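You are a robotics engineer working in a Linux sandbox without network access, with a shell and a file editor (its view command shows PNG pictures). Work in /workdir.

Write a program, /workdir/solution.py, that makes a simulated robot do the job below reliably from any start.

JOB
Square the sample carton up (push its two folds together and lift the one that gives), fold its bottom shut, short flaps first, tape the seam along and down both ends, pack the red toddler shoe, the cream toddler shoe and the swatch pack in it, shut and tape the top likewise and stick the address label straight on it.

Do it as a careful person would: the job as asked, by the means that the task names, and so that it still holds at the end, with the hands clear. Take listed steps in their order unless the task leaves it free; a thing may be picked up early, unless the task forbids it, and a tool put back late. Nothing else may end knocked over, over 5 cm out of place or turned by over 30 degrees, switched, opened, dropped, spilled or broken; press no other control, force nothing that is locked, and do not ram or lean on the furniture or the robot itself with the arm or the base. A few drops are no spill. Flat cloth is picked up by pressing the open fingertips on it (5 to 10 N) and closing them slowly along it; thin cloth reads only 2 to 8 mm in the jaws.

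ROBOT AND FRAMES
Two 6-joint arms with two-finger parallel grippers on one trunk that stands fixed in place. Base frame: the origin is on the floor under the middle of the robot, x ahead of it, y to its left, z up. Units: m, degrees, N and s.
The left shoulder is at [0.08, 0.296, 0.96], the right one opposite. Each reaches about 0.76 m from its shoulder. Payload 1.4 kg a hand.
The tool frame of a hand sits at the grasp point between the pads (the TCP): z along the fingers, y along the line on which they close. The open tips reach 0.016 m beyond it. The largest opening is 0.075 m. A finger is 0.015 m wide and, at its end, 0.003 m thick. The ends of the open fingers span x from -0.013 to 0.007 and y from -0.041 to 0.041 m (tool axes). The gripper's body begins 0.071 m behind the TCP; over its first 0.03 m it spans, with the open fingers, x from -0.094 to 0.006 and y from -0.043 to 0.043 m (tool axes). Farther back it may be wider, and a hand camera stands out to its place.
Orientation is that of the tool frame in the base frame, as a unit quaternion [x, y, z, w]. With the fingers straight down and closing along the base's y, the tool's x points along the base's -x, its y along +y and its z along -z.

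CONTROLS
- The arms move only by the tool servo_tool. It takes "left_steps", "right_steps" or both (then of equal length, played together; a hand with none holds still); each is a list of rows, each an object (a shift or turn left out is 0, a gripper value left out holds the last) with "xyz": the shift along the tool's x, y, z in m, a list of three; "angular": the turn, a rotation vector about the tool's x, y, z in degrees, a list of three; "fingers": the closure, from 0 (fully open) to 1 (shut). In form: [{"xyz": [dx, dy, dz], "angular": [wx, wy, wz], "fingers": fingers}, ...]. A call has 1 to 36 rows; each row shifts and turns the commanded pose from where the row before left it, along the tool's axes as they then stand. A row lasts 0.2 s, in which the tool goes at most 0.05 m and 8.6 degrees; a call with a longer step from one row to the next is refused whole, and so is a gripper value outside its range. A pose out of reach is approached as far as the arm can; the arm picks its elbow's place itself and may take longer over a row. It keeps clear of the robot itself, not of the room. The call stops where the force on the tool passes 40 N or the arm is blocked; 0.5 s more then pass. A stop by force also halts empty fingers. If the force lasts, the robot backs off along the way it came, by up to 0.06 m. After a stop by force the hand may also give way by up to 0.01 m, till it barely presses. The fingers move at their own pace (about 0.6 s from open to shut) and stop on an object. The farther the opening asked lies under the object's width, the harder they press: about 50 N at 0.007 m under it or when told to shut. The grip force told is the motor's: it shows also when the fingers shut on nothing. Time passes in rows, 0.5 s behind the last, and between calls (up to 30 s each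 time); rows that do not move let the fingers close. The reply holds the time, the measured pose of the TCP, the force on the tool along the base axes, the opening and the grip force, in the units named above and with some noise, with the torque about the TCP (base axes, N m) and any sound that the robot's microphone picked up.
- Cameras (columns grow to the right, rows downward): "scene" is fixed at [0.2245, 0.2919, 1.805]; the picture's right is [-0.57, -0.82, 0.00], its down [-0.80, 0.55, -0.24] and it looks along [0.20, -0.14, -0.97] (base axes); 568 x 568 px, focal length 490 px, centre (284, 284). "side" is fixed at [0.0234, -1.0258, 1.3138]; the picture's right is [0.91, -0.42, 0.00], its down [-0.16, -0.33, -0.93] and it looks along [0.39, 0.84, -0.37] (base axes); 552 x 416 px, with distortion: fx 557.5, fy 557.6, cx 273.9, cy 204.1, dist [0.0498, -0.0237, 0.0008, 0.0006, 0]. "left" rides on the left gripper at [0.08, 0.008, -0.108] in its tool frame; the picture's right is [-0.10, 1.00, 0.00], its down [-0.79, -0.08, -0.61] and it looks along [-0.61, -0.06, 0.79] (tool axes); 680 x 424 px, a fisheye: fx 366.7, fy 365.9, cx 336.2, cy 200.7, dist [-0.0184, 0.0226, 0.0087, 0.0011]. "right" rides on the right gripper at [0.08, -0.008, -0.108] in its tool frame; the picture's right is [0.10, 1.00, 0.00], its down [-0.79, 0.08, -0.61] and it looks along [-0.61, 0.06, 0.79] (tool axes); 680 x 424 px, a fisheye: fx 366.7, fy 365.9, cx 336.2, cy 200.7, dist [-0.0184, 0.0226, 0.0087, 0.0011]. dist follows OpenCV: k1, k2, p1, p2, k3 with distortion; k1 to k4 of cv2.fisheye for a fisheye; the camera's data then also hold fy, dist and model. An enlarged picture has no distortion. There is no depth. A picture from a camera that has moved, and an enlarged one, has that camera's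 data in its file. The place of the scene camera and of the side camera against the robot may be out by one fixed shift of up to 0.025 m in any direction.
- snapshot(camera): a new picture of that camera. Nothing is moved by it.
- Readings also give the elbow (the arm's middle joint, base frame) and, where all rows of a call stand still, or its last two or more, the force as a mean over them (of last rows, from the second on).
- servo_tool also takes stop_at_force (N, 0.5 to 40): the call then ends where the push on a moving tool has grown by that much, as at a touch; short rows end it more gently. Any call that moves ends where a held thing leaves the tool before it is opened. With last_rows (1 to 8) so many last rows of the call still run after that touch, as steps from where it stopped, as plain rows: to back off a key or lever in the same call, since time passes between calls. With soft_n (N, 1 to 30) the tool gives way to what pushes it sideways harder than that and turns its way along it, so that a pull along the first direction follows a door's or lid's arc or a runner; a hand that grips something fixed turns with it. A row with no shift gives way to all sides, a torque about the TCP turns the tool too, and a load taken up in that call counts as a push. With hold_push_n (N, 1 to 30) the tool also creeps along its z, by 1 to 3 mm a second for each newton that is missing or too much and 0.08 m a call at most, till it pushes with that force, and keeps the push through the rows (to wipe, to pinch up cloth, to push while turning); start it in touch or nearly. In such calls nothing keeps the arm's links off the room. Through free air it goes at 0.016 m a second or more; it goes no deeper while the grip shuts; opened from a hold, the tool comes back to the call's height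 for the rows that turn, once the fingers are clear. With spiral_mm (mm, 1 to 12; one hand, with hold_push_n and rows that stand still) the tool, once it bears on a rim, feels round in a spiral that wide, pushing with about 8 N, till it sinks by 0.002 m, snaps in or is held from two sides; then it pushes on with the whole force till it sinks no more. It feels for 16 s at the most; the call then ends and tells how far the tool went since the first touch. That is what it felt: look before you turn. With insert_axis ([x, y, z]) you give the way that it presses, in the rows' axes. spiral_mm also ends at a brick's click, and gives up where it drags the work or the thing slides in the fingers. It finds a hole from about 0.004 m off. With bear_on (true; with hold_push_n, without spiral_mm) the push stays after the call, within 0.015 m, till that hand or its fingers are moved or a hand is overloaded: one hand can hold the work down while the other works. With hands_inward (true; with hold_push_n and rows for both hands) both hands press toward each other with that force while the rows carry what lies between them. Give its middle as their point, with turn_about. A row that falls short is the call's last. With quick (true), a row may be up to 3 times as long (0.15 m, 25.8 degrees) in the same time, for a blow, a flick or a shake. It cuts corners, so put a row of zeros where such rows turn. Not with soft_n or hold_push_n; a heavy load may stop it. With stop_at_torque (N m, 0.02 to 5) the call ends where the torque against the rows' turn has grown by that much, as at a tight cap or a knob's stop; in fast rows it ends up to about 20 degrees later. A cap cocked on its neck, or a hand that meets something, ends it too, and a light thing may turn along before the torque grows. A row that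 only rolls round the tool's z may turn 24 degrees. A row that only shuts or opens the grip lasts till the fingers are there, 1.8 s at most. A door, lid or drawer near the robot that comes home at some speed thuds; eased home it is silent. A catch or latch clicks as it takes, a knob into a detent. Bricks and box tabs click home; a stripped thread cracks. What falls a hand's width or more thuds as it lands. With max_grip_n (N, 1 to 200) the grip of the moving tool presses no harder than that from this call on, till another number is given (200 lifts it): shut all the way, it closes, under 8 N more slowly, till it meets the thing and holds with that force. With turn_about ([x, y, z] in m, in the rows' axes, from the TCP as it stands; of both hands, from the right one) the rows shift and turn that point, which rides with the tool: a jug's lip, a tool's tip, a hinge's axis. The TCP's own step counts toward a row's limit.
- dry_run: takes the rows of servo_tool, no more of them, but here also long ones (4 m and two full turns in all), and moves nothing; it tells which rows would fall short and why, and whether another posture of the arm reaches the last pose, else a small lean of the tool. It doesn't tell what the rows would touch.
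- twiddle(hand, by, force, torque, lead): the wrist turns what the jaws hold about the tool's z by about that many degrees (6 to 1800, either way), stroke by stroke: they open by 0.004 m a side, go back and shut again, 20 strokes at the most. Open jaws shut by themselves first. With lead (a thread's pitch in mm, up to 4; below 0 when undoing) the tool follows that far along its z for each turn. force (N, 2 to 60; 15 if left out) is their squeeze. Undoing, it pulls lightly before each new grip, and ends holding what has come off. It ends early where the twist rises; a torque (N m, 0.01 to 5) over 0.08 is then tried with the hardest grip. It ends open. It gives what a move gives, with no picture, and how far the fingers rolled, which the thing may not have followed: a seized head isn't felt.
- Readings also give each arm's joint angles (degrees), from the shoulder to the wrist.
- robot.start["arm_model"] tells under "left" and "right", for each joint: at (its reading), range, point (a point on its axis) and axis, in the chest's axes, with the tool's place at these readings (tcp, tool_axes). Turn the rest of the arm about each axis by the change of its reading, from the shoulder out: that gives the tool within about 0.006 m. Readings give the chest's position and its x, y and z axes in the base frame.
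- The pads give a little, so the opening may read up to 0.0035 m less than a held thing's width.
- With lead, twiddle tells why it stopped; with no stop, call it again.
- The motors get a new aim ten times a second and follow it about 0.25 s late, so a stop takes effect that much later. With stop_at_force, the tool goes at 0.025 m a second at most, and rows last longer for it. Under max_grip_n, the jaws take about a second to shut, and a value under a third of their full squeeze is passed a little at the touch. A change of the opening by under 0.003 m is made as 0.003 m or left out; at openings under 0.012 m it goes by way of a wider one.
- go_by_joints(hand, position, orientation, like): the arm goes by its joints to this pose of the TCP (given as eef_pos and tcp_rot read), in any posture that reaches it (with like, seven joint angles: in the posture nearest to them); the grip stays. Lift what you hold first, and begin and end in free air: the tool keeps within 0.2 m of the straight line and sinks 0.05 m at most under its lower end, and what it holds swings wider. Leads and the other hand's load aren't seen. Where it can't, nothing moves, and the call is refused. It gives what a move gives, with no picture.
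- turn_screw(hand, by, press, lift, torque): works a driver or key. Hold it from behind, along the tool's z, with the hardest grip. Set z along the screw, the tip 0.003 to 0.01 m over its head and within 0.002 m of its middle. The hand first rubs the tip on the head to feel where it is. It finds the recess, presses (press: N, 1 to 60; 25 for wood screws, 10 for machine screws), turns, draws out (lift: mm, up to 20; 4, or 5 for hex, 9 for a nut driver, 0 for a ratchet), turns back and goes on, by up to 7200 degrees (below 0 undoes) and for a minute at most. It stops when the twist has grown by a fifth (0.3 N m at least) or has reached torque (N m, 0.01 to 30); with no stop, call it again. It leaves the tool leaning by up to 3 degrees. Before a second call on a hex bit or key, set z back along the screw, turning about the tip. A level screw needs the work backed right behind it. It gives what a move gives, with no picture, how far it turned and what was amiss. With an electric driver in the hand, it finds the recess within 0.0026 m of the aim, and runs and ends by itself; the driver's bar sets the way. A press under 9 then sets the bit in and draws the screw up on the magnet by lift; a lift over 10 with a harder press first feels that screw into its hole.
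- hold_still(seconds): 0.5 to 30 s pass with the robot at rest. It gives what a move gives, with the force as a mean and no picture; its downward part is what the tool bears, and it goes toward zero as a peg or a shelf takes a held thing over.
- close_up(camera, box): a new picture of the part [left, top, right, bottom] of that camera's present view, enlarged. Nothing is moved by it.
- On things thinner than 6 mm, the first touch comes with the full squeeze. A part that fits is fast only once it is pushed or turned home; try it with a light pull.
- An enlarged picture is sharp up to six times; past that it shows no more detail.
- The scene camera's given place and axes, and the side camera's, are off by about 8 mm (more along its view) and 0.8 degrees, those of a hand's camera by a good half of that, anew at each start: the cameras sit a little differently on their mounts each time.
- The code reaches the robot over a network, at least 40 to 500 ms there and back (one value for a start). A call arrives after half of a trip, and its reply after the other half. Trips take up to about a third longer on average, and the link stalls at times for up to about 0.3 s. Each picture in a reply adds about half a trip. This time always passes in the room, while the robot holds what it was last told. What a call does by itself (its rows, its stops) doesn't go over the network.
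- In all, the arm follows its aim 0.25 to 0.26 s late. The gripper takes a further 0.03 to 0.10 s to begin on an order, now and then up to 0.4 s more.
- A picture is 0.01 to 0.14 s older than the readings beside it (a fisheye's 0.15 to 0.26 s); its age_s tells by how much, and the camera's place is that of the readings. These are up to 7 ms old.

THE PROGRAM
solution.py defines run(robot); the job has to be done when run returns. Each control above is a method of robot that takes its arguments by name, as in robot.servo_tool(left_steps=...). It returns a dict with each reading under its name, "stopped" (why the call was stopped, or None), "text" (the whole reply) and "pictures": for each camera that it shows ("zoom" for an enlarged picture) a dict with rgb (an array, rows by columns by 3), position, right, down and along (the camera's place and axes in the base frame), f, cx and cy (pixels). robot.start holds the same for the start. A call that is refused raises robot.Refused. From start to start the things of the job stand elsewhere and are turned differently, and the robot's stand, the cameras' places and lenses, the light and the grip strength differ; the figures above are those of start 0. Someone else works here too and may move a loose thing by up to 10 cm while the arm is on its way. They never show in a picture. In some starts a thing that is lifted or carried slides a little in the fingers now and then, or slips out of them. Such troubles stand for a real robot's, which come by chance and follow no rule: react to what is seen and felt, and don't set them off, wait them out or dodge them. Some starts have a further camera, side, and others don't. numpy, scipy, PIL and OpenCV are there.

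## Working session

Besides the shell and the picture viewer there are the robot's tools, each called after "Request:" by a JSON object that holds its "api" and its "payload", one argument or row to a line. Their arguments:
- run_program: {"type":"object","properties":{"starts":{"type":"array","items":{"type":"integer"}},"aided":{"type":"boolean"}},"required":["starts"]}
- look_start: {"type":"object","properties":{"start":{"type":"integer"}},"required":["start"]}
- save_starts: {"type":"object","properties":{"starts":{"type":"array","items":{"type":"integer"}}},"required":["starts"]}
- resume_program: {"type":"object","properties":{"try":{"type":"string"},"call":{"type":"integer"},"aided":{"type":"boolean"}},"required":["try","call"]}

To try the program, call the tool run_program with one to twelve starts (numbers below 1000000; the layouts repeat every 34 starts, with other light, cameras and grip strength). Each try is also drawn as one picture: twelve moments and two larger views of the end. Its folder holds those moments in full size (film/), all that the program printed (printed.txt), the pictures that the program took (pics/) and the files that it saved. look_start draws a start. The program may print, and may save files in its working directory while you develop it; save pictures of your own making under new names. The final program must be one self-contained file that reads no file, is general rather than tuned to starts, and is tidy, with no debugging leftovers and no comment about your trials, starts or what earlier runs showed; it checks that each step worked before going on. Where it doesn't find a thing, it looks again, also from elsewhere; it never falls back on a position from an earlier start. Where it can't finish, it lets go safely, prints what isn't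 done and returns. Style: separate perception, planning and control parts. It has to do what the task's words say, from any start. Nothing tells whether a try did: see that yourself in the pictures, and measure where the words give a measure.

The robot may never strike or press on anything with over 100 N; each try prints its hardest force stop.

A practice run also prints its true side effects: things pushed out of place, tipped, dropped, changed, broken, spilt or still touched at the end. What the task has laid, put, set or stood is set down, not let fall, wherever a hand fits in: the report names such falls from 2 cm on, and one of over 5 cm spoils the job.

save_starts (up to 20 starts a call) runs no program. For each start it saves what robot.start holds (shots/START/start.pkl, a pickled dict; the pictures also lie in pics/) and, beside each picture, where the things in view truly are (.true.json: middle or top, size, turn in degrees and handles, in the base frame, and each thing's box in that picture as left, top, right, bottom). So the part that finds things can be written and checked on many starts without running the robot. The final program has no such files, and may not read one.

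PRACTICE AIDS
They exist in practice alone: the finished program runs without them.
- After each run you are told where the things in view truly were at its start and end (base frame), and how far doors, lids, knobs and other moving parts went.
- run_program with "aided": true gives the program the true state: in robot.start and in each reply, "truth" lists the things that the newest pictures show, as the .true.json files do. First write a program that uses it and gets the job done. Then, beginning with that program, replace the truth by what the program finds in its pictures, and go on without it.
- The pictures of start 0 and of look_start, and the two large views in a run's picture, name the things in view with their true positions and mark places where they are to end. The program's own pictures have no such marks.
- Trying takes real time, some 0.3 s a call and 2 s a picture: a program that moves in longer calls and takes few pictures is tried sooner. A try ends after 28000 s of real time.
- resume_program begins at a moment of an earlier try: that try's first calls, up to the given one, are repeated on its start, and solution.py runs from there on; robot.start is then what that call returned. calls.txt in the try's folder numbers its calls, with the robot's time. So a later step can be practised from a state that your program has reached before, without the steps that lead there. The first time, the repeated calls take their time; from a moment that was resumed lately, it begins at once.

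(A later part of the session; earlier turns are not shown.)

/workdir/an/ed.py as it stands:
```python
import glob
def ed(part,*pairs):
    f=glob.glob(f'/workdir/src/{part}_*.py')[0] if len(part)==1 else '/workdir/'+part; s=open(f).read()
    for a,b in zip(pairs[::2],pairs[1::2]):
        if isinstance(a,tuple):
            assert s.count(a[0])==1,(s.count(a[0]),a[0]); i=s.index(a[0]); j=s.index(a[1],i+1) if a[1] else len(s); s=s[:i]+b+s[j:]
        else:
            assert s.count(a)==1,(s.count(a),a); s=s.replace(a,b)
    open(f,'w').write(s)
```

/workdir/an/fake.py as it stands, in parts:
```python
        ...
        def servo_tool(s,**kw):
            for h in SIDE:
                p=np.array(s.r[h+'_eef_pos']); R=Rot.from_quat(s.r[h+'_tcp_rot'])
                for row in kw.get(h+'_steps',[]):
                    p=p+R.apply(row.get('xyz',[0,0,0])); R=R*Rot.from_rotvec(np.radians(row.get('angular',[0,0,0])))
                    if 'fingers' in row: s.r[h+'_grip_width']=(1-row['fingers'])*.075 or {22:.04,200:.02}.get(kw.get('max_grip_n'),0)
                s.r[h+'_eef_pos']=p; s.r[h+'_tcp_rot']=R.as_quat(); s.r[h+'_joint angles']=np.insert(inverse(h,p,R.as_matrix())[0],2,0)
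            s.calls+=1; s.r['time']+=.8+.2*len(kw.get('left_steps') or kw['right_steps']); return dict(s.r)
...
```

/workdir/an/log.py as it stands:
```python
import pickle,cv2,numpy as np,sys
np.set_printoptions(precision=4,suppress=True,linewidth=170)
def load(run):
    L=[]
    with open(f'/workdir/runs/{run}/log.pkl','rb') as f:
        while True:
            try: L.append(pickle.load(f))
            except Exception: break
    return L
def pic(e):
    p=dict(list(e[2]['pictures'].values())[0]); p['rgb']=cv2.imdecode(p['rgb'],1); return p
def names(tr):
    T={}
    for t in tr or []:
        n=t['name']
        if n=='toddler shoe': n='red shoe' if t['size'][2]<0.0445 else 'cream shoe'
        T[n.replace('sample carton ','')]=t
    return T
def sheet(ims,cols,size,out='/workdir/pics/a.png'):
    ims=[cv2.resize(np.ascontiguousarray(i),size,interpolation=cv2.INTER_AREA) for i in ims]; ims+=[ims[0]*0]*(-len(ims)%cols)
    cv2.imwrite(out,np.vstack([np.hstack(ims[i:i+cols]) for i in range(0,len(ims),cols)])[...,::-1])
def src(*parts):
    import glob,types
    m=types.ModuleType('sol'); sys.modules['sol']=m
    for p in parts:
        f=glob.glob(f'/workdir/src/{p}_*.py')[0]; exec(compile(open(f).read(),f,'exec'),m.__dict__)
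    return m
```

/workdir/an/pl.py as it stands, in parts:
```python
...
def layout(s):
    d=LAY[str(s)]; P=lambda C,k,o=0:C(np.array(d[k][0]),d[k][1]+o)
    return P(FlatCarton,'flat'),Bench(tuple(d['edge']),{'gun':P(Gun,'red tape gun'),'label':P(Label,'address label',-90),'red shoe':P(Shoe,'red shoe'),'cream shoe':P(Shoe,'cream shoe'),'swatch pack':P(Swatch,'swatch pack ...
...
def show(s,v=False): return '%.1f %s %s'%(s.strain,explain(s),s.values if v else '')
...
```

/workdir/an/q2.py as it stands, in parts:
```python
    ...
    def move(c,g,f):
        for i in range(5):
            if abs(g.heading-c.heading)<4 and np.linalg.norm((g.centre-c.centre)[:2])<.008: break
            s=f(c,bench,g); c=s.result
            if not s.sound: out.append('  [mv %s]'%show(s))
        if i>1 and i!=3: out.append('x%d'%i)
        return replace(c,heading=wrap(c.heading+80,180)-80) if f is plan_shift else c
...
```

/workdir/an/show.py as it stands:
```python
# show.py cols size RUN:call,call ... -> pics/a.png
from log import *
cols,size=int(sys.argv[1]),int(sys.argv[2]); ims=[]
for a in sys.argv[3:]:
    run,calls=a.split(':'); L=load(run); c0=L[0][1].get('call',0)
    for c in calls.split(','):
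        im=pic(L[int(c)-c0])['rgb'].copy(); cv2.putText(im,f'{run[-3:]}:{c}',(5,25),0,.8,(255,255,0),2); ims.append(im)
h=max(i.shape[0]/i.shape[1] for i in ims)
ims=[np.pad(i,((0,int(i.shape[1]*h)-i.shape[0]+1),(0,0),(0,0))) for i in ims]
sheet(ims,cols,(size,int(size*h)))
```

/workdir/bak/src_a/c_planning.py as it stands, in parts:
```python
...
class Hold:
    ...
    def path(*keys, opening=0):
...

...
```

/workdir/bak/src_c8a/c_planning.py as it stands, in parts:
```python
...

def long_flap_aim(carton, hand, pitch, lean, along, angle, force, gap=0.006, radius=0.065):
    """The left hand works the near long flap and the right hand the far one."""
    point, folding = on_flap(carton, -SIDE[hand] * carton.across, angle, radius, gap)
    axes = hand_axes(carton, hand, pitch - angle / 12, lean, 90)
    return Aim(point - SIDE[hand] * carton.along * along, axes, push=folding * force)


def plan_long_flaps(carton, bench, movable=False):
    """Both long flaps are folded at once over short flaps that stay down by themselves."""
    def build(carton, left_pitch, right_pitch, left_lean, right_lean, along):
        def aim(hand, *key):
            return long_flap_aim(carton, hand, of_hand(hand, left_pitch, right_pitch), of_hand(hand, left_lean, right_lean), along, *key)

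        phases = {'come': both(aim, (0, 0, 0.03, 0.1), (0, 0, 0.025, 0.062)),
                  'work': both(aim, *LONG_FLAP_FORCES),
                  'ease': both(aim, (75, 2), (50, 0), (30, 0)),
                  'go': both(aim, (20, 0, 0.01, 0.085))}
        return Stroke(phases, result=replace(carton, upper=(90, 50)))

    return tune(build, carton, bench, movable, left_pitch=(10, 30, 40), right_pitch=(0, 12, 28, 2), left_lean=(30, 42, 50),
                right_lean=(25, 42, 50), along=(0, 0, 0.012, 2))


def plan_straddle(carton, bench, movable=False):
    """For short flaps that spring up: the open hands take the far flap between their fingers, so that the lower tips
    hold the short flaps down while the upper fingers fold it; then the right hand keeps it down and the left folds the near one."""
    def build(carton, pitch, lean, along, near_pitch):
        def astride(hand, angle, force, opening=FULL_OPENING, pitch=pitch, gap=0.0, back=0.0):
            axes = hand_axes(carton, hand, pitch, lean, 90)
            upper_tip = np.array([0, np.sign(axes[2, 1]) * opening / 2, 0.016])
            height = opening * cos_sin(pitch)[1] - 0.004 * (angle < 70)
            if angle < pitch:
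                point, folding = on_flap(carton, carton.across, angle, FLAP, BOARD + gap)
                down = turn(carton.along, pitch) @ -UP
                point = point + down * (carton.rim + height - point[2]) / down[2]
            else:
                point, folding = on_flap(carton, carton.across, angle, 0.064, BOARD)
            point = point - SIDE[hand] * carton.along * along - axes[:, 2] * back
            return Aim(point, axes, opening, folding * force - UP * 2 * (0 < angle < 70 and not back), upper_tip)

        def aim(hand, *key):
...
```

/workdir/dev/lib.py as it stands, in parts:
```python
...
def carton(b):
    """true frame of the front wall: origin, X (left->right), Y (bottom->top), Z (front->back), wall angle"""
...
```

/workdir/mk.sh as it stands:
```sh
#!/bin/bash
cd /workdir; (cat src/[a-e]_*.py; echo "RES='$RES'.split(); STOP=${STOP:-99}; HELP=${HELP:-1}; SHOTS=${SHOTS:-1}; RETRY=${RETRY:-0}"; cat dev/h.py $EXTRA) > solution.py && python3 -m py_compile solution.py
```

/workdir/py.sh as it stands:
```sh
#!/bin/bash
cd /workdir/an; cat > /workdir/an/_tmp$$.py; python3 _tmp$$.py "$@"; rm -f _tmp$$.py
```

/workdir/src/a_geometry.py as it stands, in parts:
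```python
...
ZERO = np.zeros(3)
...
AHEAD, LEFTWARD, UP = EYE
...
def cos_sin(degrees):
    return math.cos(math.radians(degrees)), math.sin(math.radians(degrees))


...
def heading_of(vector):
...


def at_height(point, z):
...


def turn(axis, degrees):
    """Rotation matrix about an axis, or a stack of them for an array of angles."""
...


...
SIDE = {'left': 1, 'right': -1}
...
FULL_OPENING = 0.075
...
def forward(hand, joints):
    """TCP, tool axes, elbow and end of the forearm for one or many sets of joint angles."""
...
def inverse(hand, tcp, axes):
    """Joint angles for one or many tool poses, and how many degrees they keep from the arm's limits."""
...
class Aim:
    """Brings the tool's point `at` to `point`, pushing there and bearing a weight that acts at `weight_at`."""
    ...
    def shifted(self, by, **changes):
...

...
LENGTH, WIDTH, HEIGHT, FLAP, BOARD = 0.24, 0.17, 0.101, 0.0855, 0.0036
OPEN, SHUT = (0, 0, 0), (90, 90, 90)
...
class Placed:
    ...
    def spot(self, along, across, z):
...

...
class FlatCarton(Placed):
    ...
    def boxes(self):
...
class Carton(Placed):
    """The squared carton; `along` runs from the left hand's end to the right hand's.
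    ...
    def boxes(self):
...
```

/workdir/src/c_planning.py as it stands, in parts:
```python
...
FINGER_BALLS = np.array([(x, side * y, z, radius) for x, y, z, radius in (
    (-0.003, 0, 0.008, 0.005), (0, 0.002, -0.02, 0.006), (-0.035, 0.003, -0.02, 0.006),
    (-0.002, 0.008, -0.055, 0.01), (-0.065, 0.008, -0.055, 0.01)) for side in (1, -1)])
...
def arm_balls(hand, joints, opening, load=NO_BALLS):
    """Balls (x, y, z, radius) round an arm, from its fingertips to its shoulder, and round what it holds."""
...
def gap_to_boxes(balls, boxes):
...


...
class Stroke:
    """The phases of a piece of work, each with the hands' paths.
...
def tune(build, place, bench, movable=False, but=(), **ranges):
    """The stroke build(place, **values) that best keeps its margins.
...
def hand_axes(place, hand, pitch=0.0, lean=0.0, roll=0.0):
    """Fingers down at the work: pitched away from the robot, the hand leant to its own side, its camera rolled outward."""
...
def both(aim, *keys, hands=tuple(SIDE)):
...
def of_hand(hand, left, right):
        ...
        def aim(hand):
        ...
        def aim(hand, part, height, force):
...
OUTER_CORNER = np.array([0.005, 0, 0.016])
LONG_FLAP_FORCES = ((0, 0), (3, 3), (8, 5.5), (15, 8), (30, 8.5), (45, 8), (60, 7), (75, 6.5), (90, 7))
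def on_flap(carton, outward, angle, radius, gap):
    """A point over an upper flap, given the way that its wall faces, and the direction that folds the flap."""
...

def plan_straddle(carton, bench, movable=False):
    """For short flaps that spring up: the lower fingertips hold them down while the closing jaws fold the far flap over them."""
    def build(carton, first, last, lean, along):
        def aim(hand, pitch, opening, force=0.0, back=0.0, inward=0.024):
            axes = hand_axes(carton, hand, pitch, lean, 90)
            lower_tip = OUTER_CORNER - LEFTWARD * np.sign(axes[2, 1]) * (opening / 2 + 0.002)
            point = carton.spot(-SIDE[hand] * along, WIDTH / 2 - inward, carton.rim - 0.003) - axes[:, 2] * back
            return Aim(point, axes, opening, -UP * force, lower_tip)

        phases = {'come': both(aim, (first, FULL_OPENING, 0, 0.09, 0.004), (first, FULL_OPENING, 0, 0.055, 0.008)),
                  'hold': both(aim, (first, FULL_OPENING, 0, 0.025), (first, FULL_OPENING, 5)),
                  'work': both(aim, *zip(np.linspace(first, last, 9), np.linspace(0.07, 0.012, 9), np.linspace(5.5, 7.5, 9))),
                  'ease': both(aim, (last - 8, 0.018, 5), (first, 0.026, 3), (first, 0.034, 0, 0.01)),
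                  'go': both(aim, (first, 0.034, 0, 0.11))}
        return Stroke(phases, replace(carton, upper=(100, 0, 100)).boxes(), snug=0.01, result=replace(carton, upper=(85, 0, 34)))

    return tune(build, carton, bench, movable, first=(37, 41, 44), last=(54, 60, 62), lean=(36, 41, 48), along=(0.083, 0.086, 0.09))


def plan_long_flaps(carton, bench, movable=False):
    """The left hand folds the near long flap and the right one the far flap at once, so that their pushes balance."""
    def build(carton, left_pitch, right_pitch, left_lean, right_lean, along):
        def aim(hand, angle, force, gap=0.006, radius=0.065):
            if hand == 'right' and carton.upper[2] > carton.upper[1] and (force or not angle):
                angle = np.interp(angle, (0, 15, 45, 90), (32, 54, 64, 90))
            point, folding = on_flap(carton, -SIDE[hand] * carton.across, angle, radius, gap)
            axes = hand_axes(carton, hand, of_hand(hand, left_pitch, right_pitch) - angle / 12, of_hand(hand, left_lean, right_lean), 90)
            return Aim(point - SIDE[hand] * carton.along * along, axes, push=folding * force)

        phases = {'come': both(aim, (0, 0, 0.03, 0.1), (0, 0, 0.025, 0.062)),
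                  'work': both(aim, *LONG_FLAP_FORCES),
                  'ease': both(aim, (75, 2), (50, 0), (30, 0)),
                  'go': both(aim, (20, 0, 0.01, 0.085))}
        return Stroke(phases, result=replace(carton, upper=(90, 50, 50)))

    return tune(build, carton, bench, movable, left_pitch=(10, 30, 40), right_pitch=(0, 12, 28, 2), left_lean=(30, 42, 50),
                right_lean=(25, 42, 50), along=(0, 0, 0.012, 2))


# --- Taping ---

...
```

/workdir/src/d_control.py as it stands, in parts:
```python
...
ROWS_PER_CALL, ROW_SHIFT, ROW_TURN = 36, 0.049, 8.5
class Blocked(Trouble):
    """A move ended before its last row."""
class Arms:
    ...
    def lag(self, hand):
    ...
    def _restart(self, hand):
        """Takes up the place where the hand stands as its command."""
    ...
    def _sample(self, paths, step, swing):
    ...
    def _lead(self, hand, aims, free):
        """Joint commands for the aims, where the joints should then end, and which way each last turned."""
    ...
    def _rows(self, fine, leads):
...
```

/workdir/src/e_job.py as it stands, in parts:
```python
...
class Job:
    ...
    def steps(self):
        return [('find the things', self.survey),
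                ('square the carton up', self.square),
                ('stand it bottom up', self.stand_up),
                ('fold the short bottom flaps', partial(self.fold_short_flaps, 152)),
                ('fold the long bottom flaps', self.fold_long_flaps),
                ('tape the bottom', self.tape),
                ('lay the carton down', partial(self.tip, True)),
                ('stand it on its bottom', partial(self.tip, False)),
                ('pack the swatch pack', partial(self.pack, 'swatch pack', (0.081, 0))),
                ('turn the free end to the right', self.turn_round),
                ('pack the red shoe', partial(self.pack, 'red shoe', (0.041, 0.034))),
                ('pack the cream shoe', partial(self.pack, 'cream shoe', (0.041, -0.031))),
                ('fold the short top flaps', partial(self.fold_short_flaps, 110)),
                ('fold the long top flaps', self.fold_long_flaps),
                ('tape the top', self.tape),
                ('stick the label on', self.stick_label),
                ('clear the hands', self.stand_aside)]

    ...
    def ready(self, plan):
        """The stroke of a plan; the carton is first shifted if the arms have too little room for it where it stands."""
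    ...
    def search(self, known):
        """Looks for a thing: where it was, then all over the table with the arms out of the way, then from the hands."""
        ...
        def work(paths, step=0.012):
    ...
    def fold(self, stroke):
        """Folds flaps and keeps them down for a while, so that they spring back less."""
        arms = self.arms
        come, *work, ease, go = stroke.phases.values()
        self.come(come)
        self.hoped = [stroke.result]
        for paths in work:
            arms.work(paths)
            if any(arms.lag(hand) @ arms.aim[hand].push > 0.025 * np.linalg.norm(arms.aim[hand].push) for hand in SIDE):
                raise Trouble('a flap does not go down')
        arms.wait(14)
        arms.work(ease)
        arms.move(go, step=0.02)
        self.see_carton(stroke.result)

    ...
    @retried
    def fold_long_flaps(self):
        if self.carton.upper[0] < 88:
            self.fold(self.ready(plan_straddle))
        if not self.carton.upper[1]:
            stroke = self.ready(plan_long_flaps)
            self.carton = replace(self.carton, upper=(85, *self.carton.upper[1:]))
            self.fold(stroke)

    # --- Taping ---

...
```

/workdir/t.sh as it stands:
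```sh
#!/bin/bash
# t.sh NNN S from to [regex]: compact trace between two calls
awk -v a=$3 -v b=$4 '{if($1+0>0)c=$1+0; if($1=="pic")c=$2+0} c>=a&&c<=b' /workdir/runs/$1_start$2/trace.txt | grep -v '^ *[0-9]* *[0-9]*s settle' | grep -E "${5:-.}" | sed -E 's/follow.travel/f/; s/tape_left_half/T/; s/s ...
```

```bash
cd /workdir; ./py.sh <<'E'
from ed import ed
ed('a','import math\n','import math\nimport re\n')
ed('d',('    def move(self','    def _restart'),'''    def move(self, paths, step=0.03, swing=7, free=True):
        """Takes the hands through their lists of aims in step with each other."""
        self.heard = ''
        for _ in range(4):
            paths = self._play(self._sample(paths, step, swing), free)
            if not paths:
                return
        raise Blocked('the fingers keep catching')

    def _play(self, fine, free):
        """Gives the aims that remain if the robot stops because open fingers have lost touch with the work."""
        leads = {hand: self._lead(hand, aims, free) for hand, aims in fine.items()}
        rows, indices = self._rows(fine, leads)
        text = ''
        for first in range(0, len(indices), ROWS_PER_CALL):
            self.reading = self.robot.servo_tool(**{hand + '_steps': steps[first:first + ROWS_PER_CALL] for hand, steps in rows.items()})
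            text += self.reading['text'] + '\\n'
            reason = self.reading['stopped']
            if reason:
                for hand in SIDE:
                    self._restart(hand)
                lost = re.search(r'row (\\d+) \\((left|right) hand\\): the held thing left', reason)
                if not lost or not fine.get(lost[2], [self.aim[lost[2]]])[-1].opening:
                    raise Blocked(reason)
                return {hand: aims[indices[first + int(lost[1]) - 1]:] for hand, aims in fine.items()}
        self.heard += ' '.join(line for line in text.splitlines() if 'heard' in line)
        short = [hand for hand in fine if f'{hand} hand out of reach' in text]
        for hand, (commands, expected, sense) in leads.items():
            joints = commands[-1]
            self.aim[hand], self.sense[hand] = fine[hand][-1], sense
            self.doubt[hand] += 9 if hand in short else 0.25
            if free:
                trust = self.doubt[hand] / (self.doubt[hand] + 1)
                self.doubt[hand] *= 1 - trust
                joints = joints + trust * np.clip(self.joints(hand) - expected, -2.5, 2.5)
            self.command[hand] = forward(hand, joints)[:2]
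        if any(np.linalg.norm(self.lag(hand)) > 0.022 for hand in short):
            for hand in short:
                self._restart(hand)
            raise Blocked('the aim is out of reach')
        return None

''',
"        rows = {hand: [] for hand in fine}\n","        rows, indices = {hand: [] for hand in fine}, []\n",
"            for (hand, (p0, r0, p1, r1)), part in","            indices += [index] * count\n            for (hand, (p0, r0, p1, r1)), part in",
("        return {hand: steps + [{'xyz'",None),"        return {hand: steps + [{'xyz': [0, 0, 0]}] for hand, steps in rows.items()}, indices + indices[-1:]\n")
E
RES="039_start41 427" RETRY=0 ./mk.sh
```

```text
(no output)
```

Request:
{"api": "resume_program", "payload": {
  "try": "039_start41",
  "call": 427,
  "aided": true
}}

```text
start 41: the program ran to its end; ended at 1106 s after 14 calls; force stops 0; side effects: parcel left top is still touched; parcel right top is still touched; parcel front top is still touched; picture: runs/048_start41/film.png
truly, at the start (base frame, m): toddler shoe middle [0.395, 0.512, 0.762], turned -162.0 degrees; sample carton inside top [0.405, 0.054, 0.828], turned -84.0 degrees; toddler shoe middle [0.423, 0.388, 0.763], turned -142.0 degrees; swatch pack middle [0.622, 0.432, 0.752], turned -39.0 degrees; address label middle [0.586, -0.396, 0.815], turned -77.0 degrees; sample carton front bottom flap middle [0.356, 0.049, 0.742], turned to 0.0 degrees (shut 90.0, open 0.0); sample carton back bottom flap middle [0.373, -0.12, 0.752], turned to 0.0 degrees (shut 90.0, open 0.0); sample carton left bottom flap middle [0.356, 0.084, 0.749], turned to 0.0 degrees (shut 90.0, open 0.0); sample carton right bottom flap middle [0.38, -0.155, 0.745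], turned to -0.0 degrees (shut 90.0, open 0.0); sample carton back wall middle [0.466, -0.111, 0.752], turned to 178.0 degrees (shut 90.0, open 0.0); sample carton left wall middle [0.446, 0.093, 0.749], turned to 2.0 degrees (shut 90.0, open 0.0); sample carton right wall middle [0.47, -0.146, 0.745], turned to 2.0 degrees (shut 90.0, open 0.0); red tape gun middle [0.495, 0.226, 0.769], turned 16.0 degrees; sample carton front top flap middle [0.543, 0.068, 0.742], turned to 0.0 degrees (shut 90.0, open 0.0); sample carton left top flap middle [0.535, 0.102, 0.749], turned to 0.0 degrees (shut 90.0, open 0.0); sample carton back top flap middle [0.559, -0.101, 0.752], turned to 0.0 degrees (shut 90.0, open 0.0)
truly, at the end (base frame, m): sample carton middle [0.519, -0.074, 0.799], turned -89.0 degrees; toddler shoe middle [0.468, -0.101, 0.772], turned 85.0 degrees; sample carton inside top [0.434, -0.074, 0.751], turned -89.0 degrees; toddler shoe middle [0.405, -0.113, 0.77], turned 86.0 degrees; swatch pack middle [0.434, -0.004, 0.763], turned 90.0 degrees; address label middle [0.586, -0.396, 0.815], turned -77.0 degrees; sample carton right top flap middle [0.432, -0.152, 0.846], turned to 85.2 degrees (shut 90.0, open 0.0); sample carton left top flap middle [0.429, 0.006, 0.848], turned to 81.6 degrees (shut 90.0, open 0.0); sample carton front top flap middle [0.498, -0.074, 0.888], turned to 25.0 degrees (shut 90.0, open 0.0); sample carton right wall middle [0.433, -0.195, 0.795], turned to 90.7 degrees (shut 90.0, open 0.0); sample carton left wall middle [0.431, 0.048, 0.795], turned to 90.7 degrees (shut 90.0, open 0.0); sample carton right bottom flap middle [0.435, -0.152, 0.749], turned to 89.9 degrees (shut 90.0, open 0.0); sample carton left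 bottom flap middle [0.433, 0.005, 0.749], turned to 89.9 degrees (shut 90.0, open 0.0); sample carton front bottom flap middle [0.478, -0.074, 0.747], turned to 90.1 degrees (shut 90.0, open 0.0); sample carton back top flap middle [0.341, -0.073, 0.886], turned to -0.6 degrees (shut 90.0, open 0.0); sample carton back bottom flap middle [0.391, -0.073, 0.743], turned to 90.1 degrees (shut 90.0, open 0.0)
truly, parts that move: sample carton front bottom flap turns from 90 (shut) to 0 (open) degrees: 0 at the start, 0 to 90.2 on the way, 90.1 at the end; sample carton back bottom flap turns from 90 (shut) to 0 (open) degrees: 0 at the start, 0 to 90.2 on the way, 90.1 at the end; sample carton left bottom flap turns from 90 (shut) to 0 (open) degrees: 0 at the start, 0 to 89.9 on the way, 89.9 at the end; sample carton right bottom flap turns from 90 (shut) to 0 (open) degrees: -0 at the start, -0 to 89.9 on the way, 89.9 at the end; sample carton back wall turns from 90 (shut) to 0 (open) degrees: 178 at the start, 88.9 to 178 on the way, 88.9 at the end; sample carton left wall turns from 90 (shut) to 0 (open) degrees: 2 at the start, 2 to 91.1 on the way, 90.7 at the end; sample carton right wall turns from 90 (shut) to 0 (open) degrees: 2 at the start, 2 to 91.1 on the way, 90.7 at the end; sample carton front top flap turns from 90 (shut) to 0 (open) degrees: 0 at the start, 0 to 25 on the way, 25 at the end
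FAILED 13 fold the long top flaps Trouble('a flap does not go down')
```

```bash
cd /workdir; ./t.sh 048 41 436 999 | cut -c1-130 | sed -E 's/ w9[01]//; s/ t(89|90) / /' | head -90
```

```text
 pic 436 
 SEE carton 0.1s [437 -69] -88.4 err [-3 4] -0.2 
=== 13 fold the long top flaps (call 436, real 42s)
 PLAN strain 0.01
437 f.come l[4 1 5] r[1 -2 0] c[440 -73 792] h-88 b:89,89,90,- t:68,66,1,0 
438 come.fold l[2 -1 -1] r[1 -1 0] c[440 -73 792] h-88 b:89,89,90,- t:68,66,1,0 
439 fold.HOLD l[-1 -5 3]f5 r[-1 7 1]f5 c[444 -73 792] h-88 b:89,89,90,90 t:98,94,1,0 
440 fold.WORK l[-11 0 -25]f7 r[-11 4 -26]f7 c[431 -73 797] h-89 t87 b:89,89,90,90 t:81,84,23,0 
TROUBLE a flap does not go down
!! FAILED 13 fold the long top flaps Trouble('a flap does not go down')
 pic 441  scene
```

```bash
cd /workdir; ./py.sh <<'E'
from ed import ed
ed('c',('def plan_straddle','def plan_long_flaps'),'''def plan_straddle(carton, bench, movable=False):
    """For short flaps that spring up: the lower fingertips hold them down while the upper pads fold the far flap over them
    by its edge. They press downward, since a sideways push would slide the carton."""
    def build(carton, first, last, lean, along):
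        c, s = cos_sin(first)
        depth = (FLAP + 0.004 - (FULL_OPENING + 0.002) * s) / c

        def aim(hand, angle, press=0.0, hold=0.0, gap=0.0, back=0.0):
            pitch = np.interp(angle, (15, last - 3), (first, last))
            edge, _ = on_flap(carton, carton.across, angle, FLAP, gap)
            axes, down = hand_axes(carton, hand, pitch, lean, 90), turn(carton.along, pitch) @ -UP
            opening = min((edge[2] + down[2] * depth - carton.rim + 0.006) / cos_sin(pitch)[1] - 0.002, FULL_OPENING)
            upper = LEFTWARD * np.sign(axes[2, 1]) * opening / 2
            push = -UP * np.interp(angle, (30, 60), (6, 4)) - carton.across * np.interp(angle, (0, 10, 18, 32), (0, 1.6, 1.6, 0.4))
            return Aim(edge - SIDE[hand] * carton.along * along - axes[:, 2] * back, axes, opening, push * press,
                       OUTER_CORNER + upper - axes.T @ down * depth, -hold, OUTER_CORNER - upper)

        phases = {'come': both(aim, (0, 0, 0, 0.022, 0.09), (0, 0, 0, 0.018, 0.055)),
                  'hold': both(aim, (0, 0, 0, 0.008, 0.025), (0, 0, 4.5, 0.005)),
                  'work': both(aim, *[(angle, min(angle / 10, 1), 4.5) for angle in np.linspace(0, last - 3, 12)]),
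                  'ease': both(aim, (45, 0.4, 4), (34, 0, 2), (30, 0, 0, 0.004, 0.01)),
                  'go': both(aim, (30, 0, 0, 0.008, 0.09))}
        return Stroke(phases, replace(carton, upper=(100, 0, 100)).boxes(), snug=0.01, result=replace(carton, upper=(85, 0, 34)))

    return tune(build, carton, bench, movable, first=(37, 41, 44), last=(56, 61, 63), lean=(34, 41, 48), along=(0.078, 0.082, 0.088))


''')
from pl import *
for n,p in ((7,(.44,-.073,-88)),(1,(.37,-.11,-95))):
    flat,bench=layout(n); c=Carton(np.array([p[0],p[1],0]),p[2],(66,0,0),SHUT)
    s=plan_straddle(c,bench); print(show(s,1))
E
RES="039_start41 427" RETRY=0 ./mk.sh
```

```text
0.6  {'first': 37.0, 'last': 56.0, 'lean': 48.0, 'along': 0.082}
0.6  {'first': 37.0, 'last': 56.0, 'lean': 48.0, 'along': 0.082}
```

Request:
{"api": "resume_program", "payload": {
  "try": "039_start41",
  "call": 427,
  "aided": true
}}

```text
start 41: the program ran to its end; ended at 1144 s after 23 calls; force stops 0; side effects: parcel back top is still touched; parcel front top is still touched; picture: runs/049_start41/film.png
truly, at the start (base frame, m): toddler shoe middle [0.395, 0.512, 0.762], turned -162.0 degrees; sample carton inside top [0.405, 0.054, 0.828], turned -84.0 degrees; toddler shoe middle [0.423, 0.388, 0.763], turned -142.0 degrees; swatch pack middle [0.622, 0.432, 0.752], turned -39.0 degrees; address label middle [0.586, -0.396, 0.815], turned -77.0 degrees; sample carton front bottom flap middle [0.356, 0.049, 0.742], turned to 0.0 degrees (shut 90.0, open 0.0); sample carton back bottom flap middle [0.373, -0.12, 0.752], turned to 0.0 degrees (shut 90.0, open 0.0); sample carton left bottom flap middle [0.356, 0.084, 0.749], turned to 0.0 degrees (shut 90.0, open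 0.0); sample carton right bottom flap middle [0.38, -0.155, 0.745], turned to -0.0 degrees (shut 90.0, open 0.0); sample carton back wall middle [0.466, -0.111, 0.752], turned to 178.0 degrees (shut 90.0, open 0.0); sample carton left wall middle [0.446, 0.093, 0.749], turned to 2.0 degrees (shut 90.0, open 0.0); sample carton right wall middle [0.47, -0.146, 0.745], turned to 2.0 degrees (shut 90.0, open 0.0); red tape gun middle [0.495, 0.226, 0.769], turned 16.0 degrees; sample carton front top flap middle [0.543, 0.068, 0.742], turned to 0.0 degrees (shut 90.0, open 0.0); sample carton left top flap middle [0.535, 0.102, 0.749], turned to 0.0 degrees (shut 90.0, open 0.0); sample carton back top flap middle [0.559, -0.101, 0.752], turned to 0.0 degrees (shut 90.0, open 0.0)
truly, at the end (base frame, m): sample carton middle [0.509, -0.072, 0.792], turned -88.0 degrees; toddler shoe middle [0.456, -0.101, 0.768], turned 87.0 degrees; sample carton inside top [0.422, -0.075, 0.748], turned -88.0 degrees; toddler shoe middle [0.394, -0.112, 0.768], turned 87.0 degrees; swatch pack middle [0.419, -0.003, 0.76], turned 91.0 degrees; address label middle [0.586, -0.396, 0.815], turned -77.0 degrees; sample carton back top flap middle [0.343, -0.074, 0.885], turned to 10.5 degrees (shut 90.0, open 0.0); sample carton front top flap middle [0.486, -0.072, 0.88], turned to 31.3 degrees (shut 90.0, open 0.0); sample carton back wall middle [0.335, -0.074, 0.792], turned to 88.8 degrees (shut 90.0, open 0.0); sample carton right top flap middle [0.426, -0.151, 0.841], turned to 87.3 degrees (shut 90.0, open 0.0); sample carton left top flap middle [0.418, 0.006, 0.844], turned to 82.9 degrees (shut 90.0, open 0.0); sample carton back bottom flap middle [0.378, -0.072, 0.742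], turned to 90.1 degrees (shut 90.0, open 0.0); sample carton front bottom flap middle [0.466, -0.073, 0.742], turned to 90.1 degrees (shut 90.0, open 0.0); sample carton right wall middle [0.426, -0.195, 0.792], turned to 91.2 degrees (shut 90.0, open 0.0); sample carton left wall middle [0.418, 0.049, 0.792], turned to 91.2 degrees (shut 90.0, open 0.0); sample carton right bottom flap middle [0.426, -0.151, 0.745], turned to 89.8 degrees (shut 90.0, open 0.0)
truly, parts that move: sample carton front bottom flap turns from 90 (shut) to 0 (open) degrees: 0 at the start, 0 to 90.2 on the way, 90.1 at the end; sample carton back bottom flap turns from 90 (shut) to 0 (open) degrees: 0 at the start, 0 to 90.2 on the way, 90.1 at the end; sample carton left bottom flap turns from 90 (shut) to 0 (open) degrees: 0 at the start, 0 to 89.9 on the way, 89.8 at the end; sample carton right bottom flap turns from 90 (shut) to 0 (open) degrees: -0 at the start, -0 to 89.9 on the way, 89.8 at the end; sample carton back wall turns from 90 (shut) to 0 (open) degrees: 178 at the start, 88.8 to 178 on the way, 88.8 at the end; sample carton left wall turns from 90 (shut) to 0 (open) degrees: 2 at the start, 2 to 91.2 on the way, 91.2 at the end; sample carton right wall turns from 90 (shut) to 0 (open) degrees: 2 at the start, 2 to 91.2 on the way, 91.2 at the end; sample carton front top flap turns from 90 (shut) to 0 (open) degrees: 0 at the start, 0 to 44.4 on the way, 31.3 at the end
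FAILED 13 fold the long top flaps Trouble('a flap does not go down')
```

```bash
cd /workdir; ./t.sh 049 41 437 999 | sed -E 's/ w9[01]//; s/ t(89|90) / /; s/ b:[-0-9,]*//; s/ c\[[^]]*\] h-?[0-9]*( t:[-0-9,]* H)/\1/' | cut -c1-120 | head -60
```

```text
437 come.fold l[0 1 -4] r[1 -2 -1] c[440 -73 792] h-88 t:67,67,1,0 
440 fold.HOLD l[0 -4 5] r[-1 6 4] c[440 -73 792] h-88 t:102,101,1,0 
441 fold.WORK l[8 -1 6]f4 r[4 3 4]f4 c[409 -73 792] h-88 t:103,103,44,0 
443 fold.EASE l[-2 5 -9] r[-3 -3 -4] c[410 -73 792] h-87 t:83,86,23,0 
444 fold.GO l[-1 2 -1] r[0 1 0] c[409 -73 792] h-87 t:80,86,22,0 
 pic 445 
 SEE carton 0.2s [407 -68] -88.0 err [-2 5] -0.0 
 PLAN strain 0.05
446 f.come l[1 -1 -2] r[3 -3 -1] c[410 -73 792] h-88 t:80,86,22,0 
447 come.fold l[1 -2 2] r[-1 0 0] c[410 -73 792] h-88 t:80,86,22,0 
449 fold.WORK l[54 12 -3]f7 r[-55 -4 -43]f7 c[422 -73 792] h-88 t:82,87,30,10 
TROUBLE a flap does not go down
!! FAILED 13 fold the long top flaps Trouble('a flap does not go down')
 pic 450  scene
```

```bash
cd /workdir; ./py.sh <<'E'
from ed import ed
ed('c',('def plan_straddle','# --- Taping ---'),'''def long_flap_aim(carton, hand, pitch, lean, along, angle, force, gap=0.006, radius=0.065):
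    """The left hand works the near long flap and the right hand the far one."""
    point, folding = on_flap(carton, -SIDE[hand] * carton.across, angle, radius, gap)
    axes = hand_axes(carton, hand, pitch - angle / 12, lean, 90)
    return Aim(point - SIDE[hand] * carton.along * along, axes, push=folding * force)


def plan_long_flaps(carton, bench, movable=False):
    """Both long flaps are folded at once over short flaps that stay down by themselves."""
    def build(carton, left_pitch, right_pitch, left_lean, right_lean, along):
        def aim(hand, *key):
            return long_flap_aim(carton, hand, of_hand(hand, left_pitch, right_pitch), of_hand(hand, left_lean, right_lean), along, *key)

        phases = {'come': both(aim, (0, 0, 0.03, 0.1), (0, 0, 0.025, 0.062)),
                  'work': both(aim, *LONG_FLAP_FORCES),
                  'ease': both(aim, (75, 2), (50, 0), (30, 0)),
                  'go': both(aim, (20, 0, 0.01, 0.085))}
        return Stroke(phases, result=replace(carton, upper=(90, 50, 50)))

    return tune(build, carton, bench, movable, left_pitch=(10, 30, 40), right_pitch=(0, 12, 28, 2), left_lean=(30, 42, 50),
                right_lean=(25, 42, 50), along=(0, 0, 0.012, 2))


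def astride_aim(carton, hand, lean, along, angle, press=0.0, hold=0.0, gap=0.0, back=0.0):
    """The lower fingertip stays on one spot of the short flap and the upper pad on the far flap's edge, for neither slides."""
    depth = 0.057
    tip = carton.spot(0, WIDTH / 2 - 0.037, carton.rim - 0.003)
    edge, folding = on_flap(carton, carton.across, angle, FLAP, 0)
    span = math.sqrt(np.sum((edge - tip) ** 2) - depth ** 2)
    pitch = heading_of(((edge - tip)[2], (tip - edge) @ carton.across)) + heading_of((depth, span))
    axes, down = hand_axes(carton, hand, pitch, lean, 90), turn(carton.along, pitch) @ -UP
    opening = min(span - 0.002 + gap, FULL_OPENING)
    upper = LEFTWARD * np.sign(axes[2, 1]) * opening / 2
    push = -UP * np.interp(angle, (30, 60), (6, 4.5)) - carton.across * np.interp(angle, (0, 10, 18, 32), (0, 1.6, 1.6, 0.3))
    return Aim(edge - folding * gap - SIDE[hand] * carton.along * along - axes[:, 2] * back, axes, opening, push * press,
               OUTER_CORNER + upper - axes.T @ down * depth, -hold, OUTER_CORNER - upper)


def plan_straddle(carton, bench, movable=False):
    """For short flaps that spring up: the lower fingertips hold them down while the closing jaws fold the far flap over them.
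    Then the right hand moves on top of that flap and keeps it down, and the left one folds the near flap."""
    def build(carton, last, lean, along, left_pitch, right_pitch, left_lean, right_lean):
        def astride(hand, *key):
            return astride_aim(carton, hand, lean, along, *key)

        def away(hand):
            out = astride(hand, last, 0, 0, 0.008, 0.075)
            return [astride(hand, last, 0, 0, 0.008, 0.004), out, out.shifted(UP * 0.05)]

        def aim(hand, *key):
            return long_flap_aim(carton, hand, *of_hand(hand, (left_pitch, left_lean, -0.005), (right_pitch, right_lean, 0.035)), *key)

        def bear(angle, force, against=ZERO):
            return replace(aim('right', angle, 0), push=-UP * force - 0.6 * at_height(against, 0))

        near = [aim('left', *key) for key in LONG_FLAP_FORCES]
        phases = {'come': both(astride, (0, 0, 0, 0.025, 0.095), (0, 0, 0, 0.018, 0.055)),
                  'hold': both(astride, (0, 0, 0, 0.008, 0.025), (0, 0, 4, 0.003)),
                  'work': both(astride, *[(angle, min(angle / 10, 1), 4) for angle in np.linspace(0, last, 12)]),
                  'leave': {'left': [astride('left', last, 1.9, 4)], 'right': away('right')},
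                  'take over': {'right': [aim('right', last, 0, 0.04), bear(last, 0), bear(last + 3, 9.5)]},
                  'yield': {'left': away('left')},
                  'press': {'right': [bear(75, 11), bear(90, 18)]},
                  'come round': {'left': [aim('left', 0, 0, 0.03, 0.1), aim('left', 0, 0, 0.025, 0.062)]},
                  'fold': {'left': near, 'right': [bear(90, 18, aim.push) for aim in near]},
                  'ease': both(aim, (90, 6), (75, 2), (50, 0), (30, 0)),
                  'go': both(aim, (20, 0, 0.01, 0.085))}
        rest = Stroke(phases, result=replace(carton, upper=(88, 48, 48)))
        aims = [(hand, path[-1]) for hand, path in phases['work'].items()]
        bodies = [arm_balls(hand, inverse(hand, aim.tcp, aim.axes)[0], aim.opening)[len(FINGER_BALLS):] for hand, aim in aims]
        return replace(rest, gaps=gap_to_boxes(np.array(bodies), carton.boxes()) + 0.008)

    return tune(build, carton, bench, movable, last=(54, 60, 61, 2), lean=(36, 44, 54), along=(0.072, 0.08, 0.088),
                left_pitch=(10, 30, 40), right_pitch=(0, 16, 30), left_lean=(30, 42, 50), right_lean=(25, 42, 50))


''')
ed('e',('    def fold_long_flaps','    # --- Taping ---'),'''    def fold_long_flaps(self):
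        """Where short flaps stay down by themselves, the simpler way is tried first."""
        short, near, _ = self.carton.upper
        if not near:
            stroke = self.ready(plan_long_flaps if short > 90 else plan_straddle)
            self.carton = replace(self.carton, upper=(min(short, 80), 0, 0))
            self.fold(stroke)

''',('        come, *work, ease, go = stroke','            if any(arms.lag(hand) @ arms.aim'),'''        *work, (_, ease), (_, go) = stroke.phases.items()
        self.hoped = [stroke.result]
        for name, paths in work:
            (self.come if name.startswith('come') else arms.work)(paths)
''')
from pl import *
for n,p in ((7,(.44,-.073,-88)),(1,(.37,-.11,-95))):
    flat,bench=layout(n); c=Carton(np.array([p[0],p[1],0]),p[2],(66,0,0),SHUT)
    s=plan_straddle(c,bench); print(show(s,1),s.gaps)
print([(round(a.opening,3),round(math.degrees(math.asin(abs(a.axes[2,1]))))) for a in s.phases['work']['left']])
E
RES="039_start41 427" RETRY=0 ./mk.sh
```

```text
0.4  {'last': 60.0, 'lean': 52.0, 'along': 0.08, 'left_pitch': 30.0, 'right_pitch': 16.0, 'left_lean': 42.0, 'right_lean': 42.0} [np.float64(0.007747817157538486), np.float64(0.0077478171575386355)]
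0.5  {'last': 60.0, 'lean': 51.0, 'along': 0.08, 'left_pitch': 30.0, 'right_pitch': 16.0, 'left_lean': 42.0, 'right_lean': 42.0} [np.float64(0.007683801723154731), np.float64(0.007683801723154773)]
[(0.075, 31), (0.071, 34), (0.067, 37), (0.062, 40), (0.058, 43), (0.053, 45), (0.047, 48), (0.042, 50), (0.036, 52), (0.029, 54), (0.022, 55), (0.013, 53)]
```

```bash
cd /workdir; ./py.sh <<'E'
from ed import ed
ed('c','depth = 0.057','depth = 0.0565','WIDTH / 2 - 0.037','WIDTH / 2 - 0.0355','last=(54, 60, 61, 2)','last=(54, 58, 59, 2)')
from pl import *
flat,bench=layout(7); c=Carton(np.array([.44,-.073,0]),-88,(66,0,0),SHUT)
s=plan_straddle(c,bench); print(show(s,1),s.gaps)
E
RES="039_start41 427" RETRY=0 ./mk.sh
cat > u.sh <<'E'
#!/bin/bash
/workdir/t.sh "$@" | sed -E 's/ w(89|9[012])//; s/ t-?(89|90) / /; s/ b:(89|90|-),(89|90|-),(89|90|-),(89|90|-)//; s/\.ROUND\././' | awk '{k=""; if(match($0,/ c\[[^]]*\] h-?[0-9]*/)){k=substr($0,RSTART,RLENGTH); if(k==p) $0=substr($0,1,RSTART-1) substr($0,RSTART+RLENGTH); p=k} if(match($0,/ t:[-0-9,]*/)){k=substr($0,RSTART,RLENGTH); if(k==q) $0=substr($0,1,RSTART-1) substr($0,RSTART+RLENGTH); q=k} print}' | cut -c1-125
E
chmod +x u.sh
```

```text
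0.5  {'last': 58.0, 'lean': 54.0, 'along': 0.08, 'left_pitch': 30.0, 'right_pitch': 16.0, 'left_lean': 42.0, 'right_lean': 42.0} [np.float64(0.0068499488535417735), np.float64(0.006849948853541607)]
```

Request:
{"api": "resume_program", "payload": {
  "try": "039_start41",
  "call": 427,
  "aided": true
}}

```text
start 41: the program ran to its end; ended at 1551 s after 175 calls; force stops 0; side effects: none; picture: runs/050_start41/film.png
truly, at the start (base frame, m): toddler shoe middle [0.395, 0.512, 0.762], turned -162.0 degrees; sample carton inside top [0.405, 0.054, 0.828], turned -84.0 degrees; toddler shoe middle [0.423, 0.388, 0.763], turned -142.0 degrees; swatch pack middle [0.622, 0.432, 0.752], turned -39.0 degrees; address label middle [0.586, -0.396, 0.815], turned -77.0 degrees; sample carton front bottom flap middle [0.356, 0.049, 0.742], turned to 0.0 degrees (shut 90.0, open 0.0); sample carton back bottom flap middle [0.373, -0.12, 0.752], turned to 0.0 degrees (shut 90.0, open 0.0); sample carton left bottom flap middle [0.356, 0.084, 0.749], turned to 0.0 degrees (shut 90.0, open 0.0); sample carton right bottom flap middle [0.38, -0.155, 0.745], turned to -0.0 degrees (shut 90.0, open 0.0); sample carton back wall middle [0.466, -0.111, 0.752], turned to 178.0 degrees (shut 90.0, open 0.0); sample carton left wall middle [0.446, 0.093, 0.749], turned to 2.0 degrees (shut 90.0, open 0.0); sample carton right wall middle [0.47, -0.146, 0.745], turned to 2.0 degrees (shut 90.0, open 0.0); red tape gun middle [0.495, 0.226, 0.769], turned 16.0 degrees; sample carton front top flap middle [0.543, 0.068, 0.742], turned to 0.0 degrees (shut 90.0, open 0.0); sample carton left top flap middle [0.535, 0.102, 0.749], turned to 0.0 degrees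 (shut 90.0, open 0.0); sample carton back top flap middle [0.559, -0.101, 0.752], turned to 0.0 degrees (shut 90.0, open 0.0)
truly, at the end (base frame, m): sample carton middle [0.391, -0.091, 0.792], turned 71.0 degrees; swatch pack middle [0.45, -0.187, 0.76], turned -110.0 degrees; address label middle [0.442, -0.11, 0.845], turned -21.0 degrees; cream jar middle [0.427, -0.767, 0.763], turned -85.0 degrees; sample carton left wall middle [0.432, -0.237, 0.792], turned to 91.1 degrees (shut 90.0, open 0.0)
truly, parts that move: sample carton front bottom flap turns from 90 (shut) to 0 (open) degrees: 0 at the start, 0 to 90.2 on the way, 90 at the end; sample carton back bottom flap turns from 90 (shut) to 0 (open) degrees: 0 at the start, 0 to 90.2 on the way, 90 at the end; sample carton left bottom flap turns from 90 (shut) to 0 (open) degrees: 0 at the start, 0 to 89.9 on the way, 89.7 at the end; sample carton right bottom flap turns from 90 (shut) to 0 (open) degrees: -0 at the start, -0 to 89.9 on the way, 89.7 at the end; sample carton back wall turns from 90 (shut) to 0 (open) degrees: 178 at the start, 88.9 to 178 on the way, 88.9 at the end; sample carton left wall turns from 90 (shut) to 0 (open) degrees: 2 at the start, 2 to 91.1 on the way, 91.1 at the end; sample carton right wall turns from 90 (shut) to 0 (open) degrees: 2 at the start, 2 to 91.1 on the way, 91.1 at the end; sample carton front top flap turns from 90 (shut) to 0 (open) degrees: 0 at the start, 0 to 90.3 on the way, 90.1 at the end
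Label(centre=array([ 0.439, -0.106,  0.847]), heading=np.float64(-110.7071532670209))
done 1551.1
```

```bash
cd /workdir; ./u.sh 050 41 437 999 | grep -v 'roll\|handle\|f\.' | head -70
```

```text
438 come.fold.COME l[1 1 -6] r[-1 -2 -4] 
441 fold.HOLD l[-1 -4 6] r[-1 6 6] c[440 -74 792] h-88 
442 fold.WORK l[1 -5 5]f4 r[-4 5 4]f4 c[432 -74 792] h-88 t:97,95,55,0 
443 fold.LEAVE l[3 -5 8]f8 r[-1 0 1] t:97,88,55,0 
444 fold.TAKE OVER r[-5 3 5]f9 t:97,88,58,0 
445 fold.YIELD l[0 0 2] t:87,88,58,0 
446 fold.PRESS r[-7 5 4]f18 t:90,90,90,0 
448 come.fold.COME ROUND l[0 1 1] 
449 fold.FOLD l[8 -5 2]f7 r[-7 5 4]f18 t:90,90,90,90 
451 fold.FOLD.EASE l[-1 1 1] r[-1 2 -1] t:88,88,52,52 
452 fold.FOLD.GO l[-2 1 -1] r[-1 2 -1] 
 pic 453 
 SEE carton 0.2s [431 -71] -88.4 err [-1 3] -0.3 
=== 14 tape the top (call 453, real 136s)
 pic 455 
 SEE gun [494 217] 15.3 err [-2 2] 0.3 
 pic 463 
 SEE carton 0.3s [468 -117] -108.9 err [-2 4] -0.5 
 PLAN strain 0.08
465 come.take l[1 -1 -1] 
466 take.GRASP l[0 1 -1] 
 pic 467  left
468 grip left 0.000 -> 0.0218 ('red tape gun', True, 'in tool', '[-56 8 21]', 'at', '[499 209 769]', 15.0, 0)
470 take.LIFT l[-6 1 -3] t:88,88,52,52 H[-52 8 23] 
 pic 471  left
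473 come.T r[0 0 0] H[-52 7 24] 
474 T.HOLD r[-4 2 0]f15 t:90,90,88,90 H[-51 8 23] 
476 come.T l[-2 4 -12] H[-55 14 29] 
488 T.EASE l[14 -7 18] r[-5 3 1]f15 H[-53 15 32] 
489 T.CUT l[2 -10 5] H[-52 16 35] snap
490 T.GO l[3 -4 12] H[-50 13 32] 
491 T.RELEASE r[-1 1 1] H[-50 13 33] 
493 come.put_back.T.ROUND l[2 -3 -2] H[-54 7 22] 
496 put_back.T.ROUND l[2 -3 0] H[-55 7 20] 
 pic 497  left
498 grip left 0.055 -> 0.0548 ('red tape gun', True, 'in tool', '[-55 8 22]', 'at', '[497 211 769]', 15.0, 0)
499 put_back.T.ROUND l[13 -3 9] 
 pic 500 
 SEE carton 0.2s [468 -117] -109.0 err [-2 4] -0.6 
 pic 501 
 pic 510 
 SEE carton 0.8s [465 -108] -34.2 err [-2 4] -0.2 
 pic 519 
 SEE carton 0.3s [468 -118] 62.8 err [-2 3] -0.6 
 pic 527 
 SEE carton 0.3s [469 -119] 70.2 err [-2 3] -0.5 
 pic 529 
 SEE gun [495 214] 15.0 err [-2 3] -0.0 
 PLAN strain 0.04
531 come.take l[3 0 1] 
533 take.GRASP l[2 -4 -1] t:89,-,90,90 
 pic 536  left
537 grip left 0.000 -> 0.0218 ('red tape gun', True, 'in tool', '[-58 10 17]', 'at', '[497 210 769]', 15.0, 0)
539 take.LIFT l[-6 1 -2] t:89,89,90,90 H[-55 10 19] 
 pic 540  left
542 come.T r[-1 -1 0] H[-56 10 19] 
543 T.HOLD r[11 8 0]f15 H[-55 11 19] 
545 come.T l[0 2 -11] H[-57 15 25] 
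557 T.EASE l[11 -8 17] r[11 7 1]f15 H[-56 16 28] 
558 T.CUT l[0 -10 4] c[472 -122 792] h70 H[-55 16 30] snap
559 T.GO l[0 -6 12] H[-54 14 28] 
560 T.RELEASE r[-2 3 2] H[-54 14 29] 
562 come.put_back.T.ROUND l[3 2 -5] H[-58 9 18] 
565 put_back.T.ROUND l[4 0 3] H[-59 7 16] 
 pic 566  left
567 grip left 0.055 -> 0.0548 ('red tape gun', True, 'in tool', '[-59 8 18]', 'at', '[499 205 769]', 14.0, 0)
568 put_back.T.ROUND l[5 -4 10] 
 pic 569 
 SEE carton 0.2s [469 -118] -109.7 err [-3 4] -0.5 
 pic 570 
```

```bash
cd /workdir; ./u.sh 050 41 571 999 | sed -E 's/ c\[[^]]*\] h-?[0-9]*//; s/ t:[-0-9,]*//; s/stick_label/L/' | grep -v ' f\.' ; ./u.sh 050 41 477 487 | sed -E 's/ c\[[^]]*\] h-?[0-9]*//' | tr '\n' '|'; cd an; python3 show.py 3 420 050_start41:570,$(grep pic ../runs/050_start41/trace.txt | awk '$2>573{print $2}' | tail -5 | paste -sd,)
```

```text
 pic 572 
 SEE label [582 -392] -166.8 err [-4 4] 0.2 
 PLAN strain 0.02
575 come.take r[-2 2 -1] 
578 take.GRASP r[-3 -1 -6] 
 pic 580  right
581 grip right 0.000 -> 0.0003 ('address label', True, 'in tool', '[-7 9 57]', 'at', '[586 -396 820]', -77.0, 0)
583 take.LIFT r[1 0 5] H[-10 -11 55] y-78 t31 
 pic 584  right
586 come.L r[2 0 -1] H[-12 -12 51] y-21 t30 
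588 L.LAY r[-1 -1 -2] H[-12 19 48] y-21 t1 
 pic 589 
590 L.TOUCH r[-1 -1 -6]f2 H[-12 19 48] y-21 t0 
593 come.L l[2 0 -1] H[-12 20 49] y-21 t0 
594 L.PIN l[3 -4 2]f6 H[-11 19 48] y-21 t0 
 pic 595  right
596 grip right 0.011 -> 0.0109 ('address label', True, 'in tool', '[-11 17 49]', 'at', '[442 -109 850]', -21.0, 0)
597 L.GO r[1 1 2] 
599 L.DAB l[0 1 -6] 
 pic 601 
!! Label(centre=array([ 0.439, -0.106, 0.847]), heading=np.float64(-110.7071532670209))
=== 16 clear the hands (call 601, real 748s)
!! done 1551.1
479 roll.T.PRESS l[2 -2 2]f8 t:90,90,90,90 H[-52 20 29] rip|480 roll.T.SEAM l[10 1 2]f8 H[-54 20 30] rip|481 roll.T.END l[10 5 3]f8 H[-54 21 32] rip rip|482 roll.T.ROUND l[5 -3 6] H[-52 14 32] |483 roll.T.ROUND l[9 2 5]f8 r[-5 2 0]f17 H[-48 13 30] rip|484 roll.T.ROUND l[9 2 4]f8 H[-47 14 30] |485 roll.T.ROUND l[9 2 1]f8 H[-47 14 30] rip|486 roll.T.ROUND l[9 2 2]f8 H[-48 14 31] snap rip|487 roll.T.ROUND l[14 0 10]f8 H[-47 14 30] rip|
```

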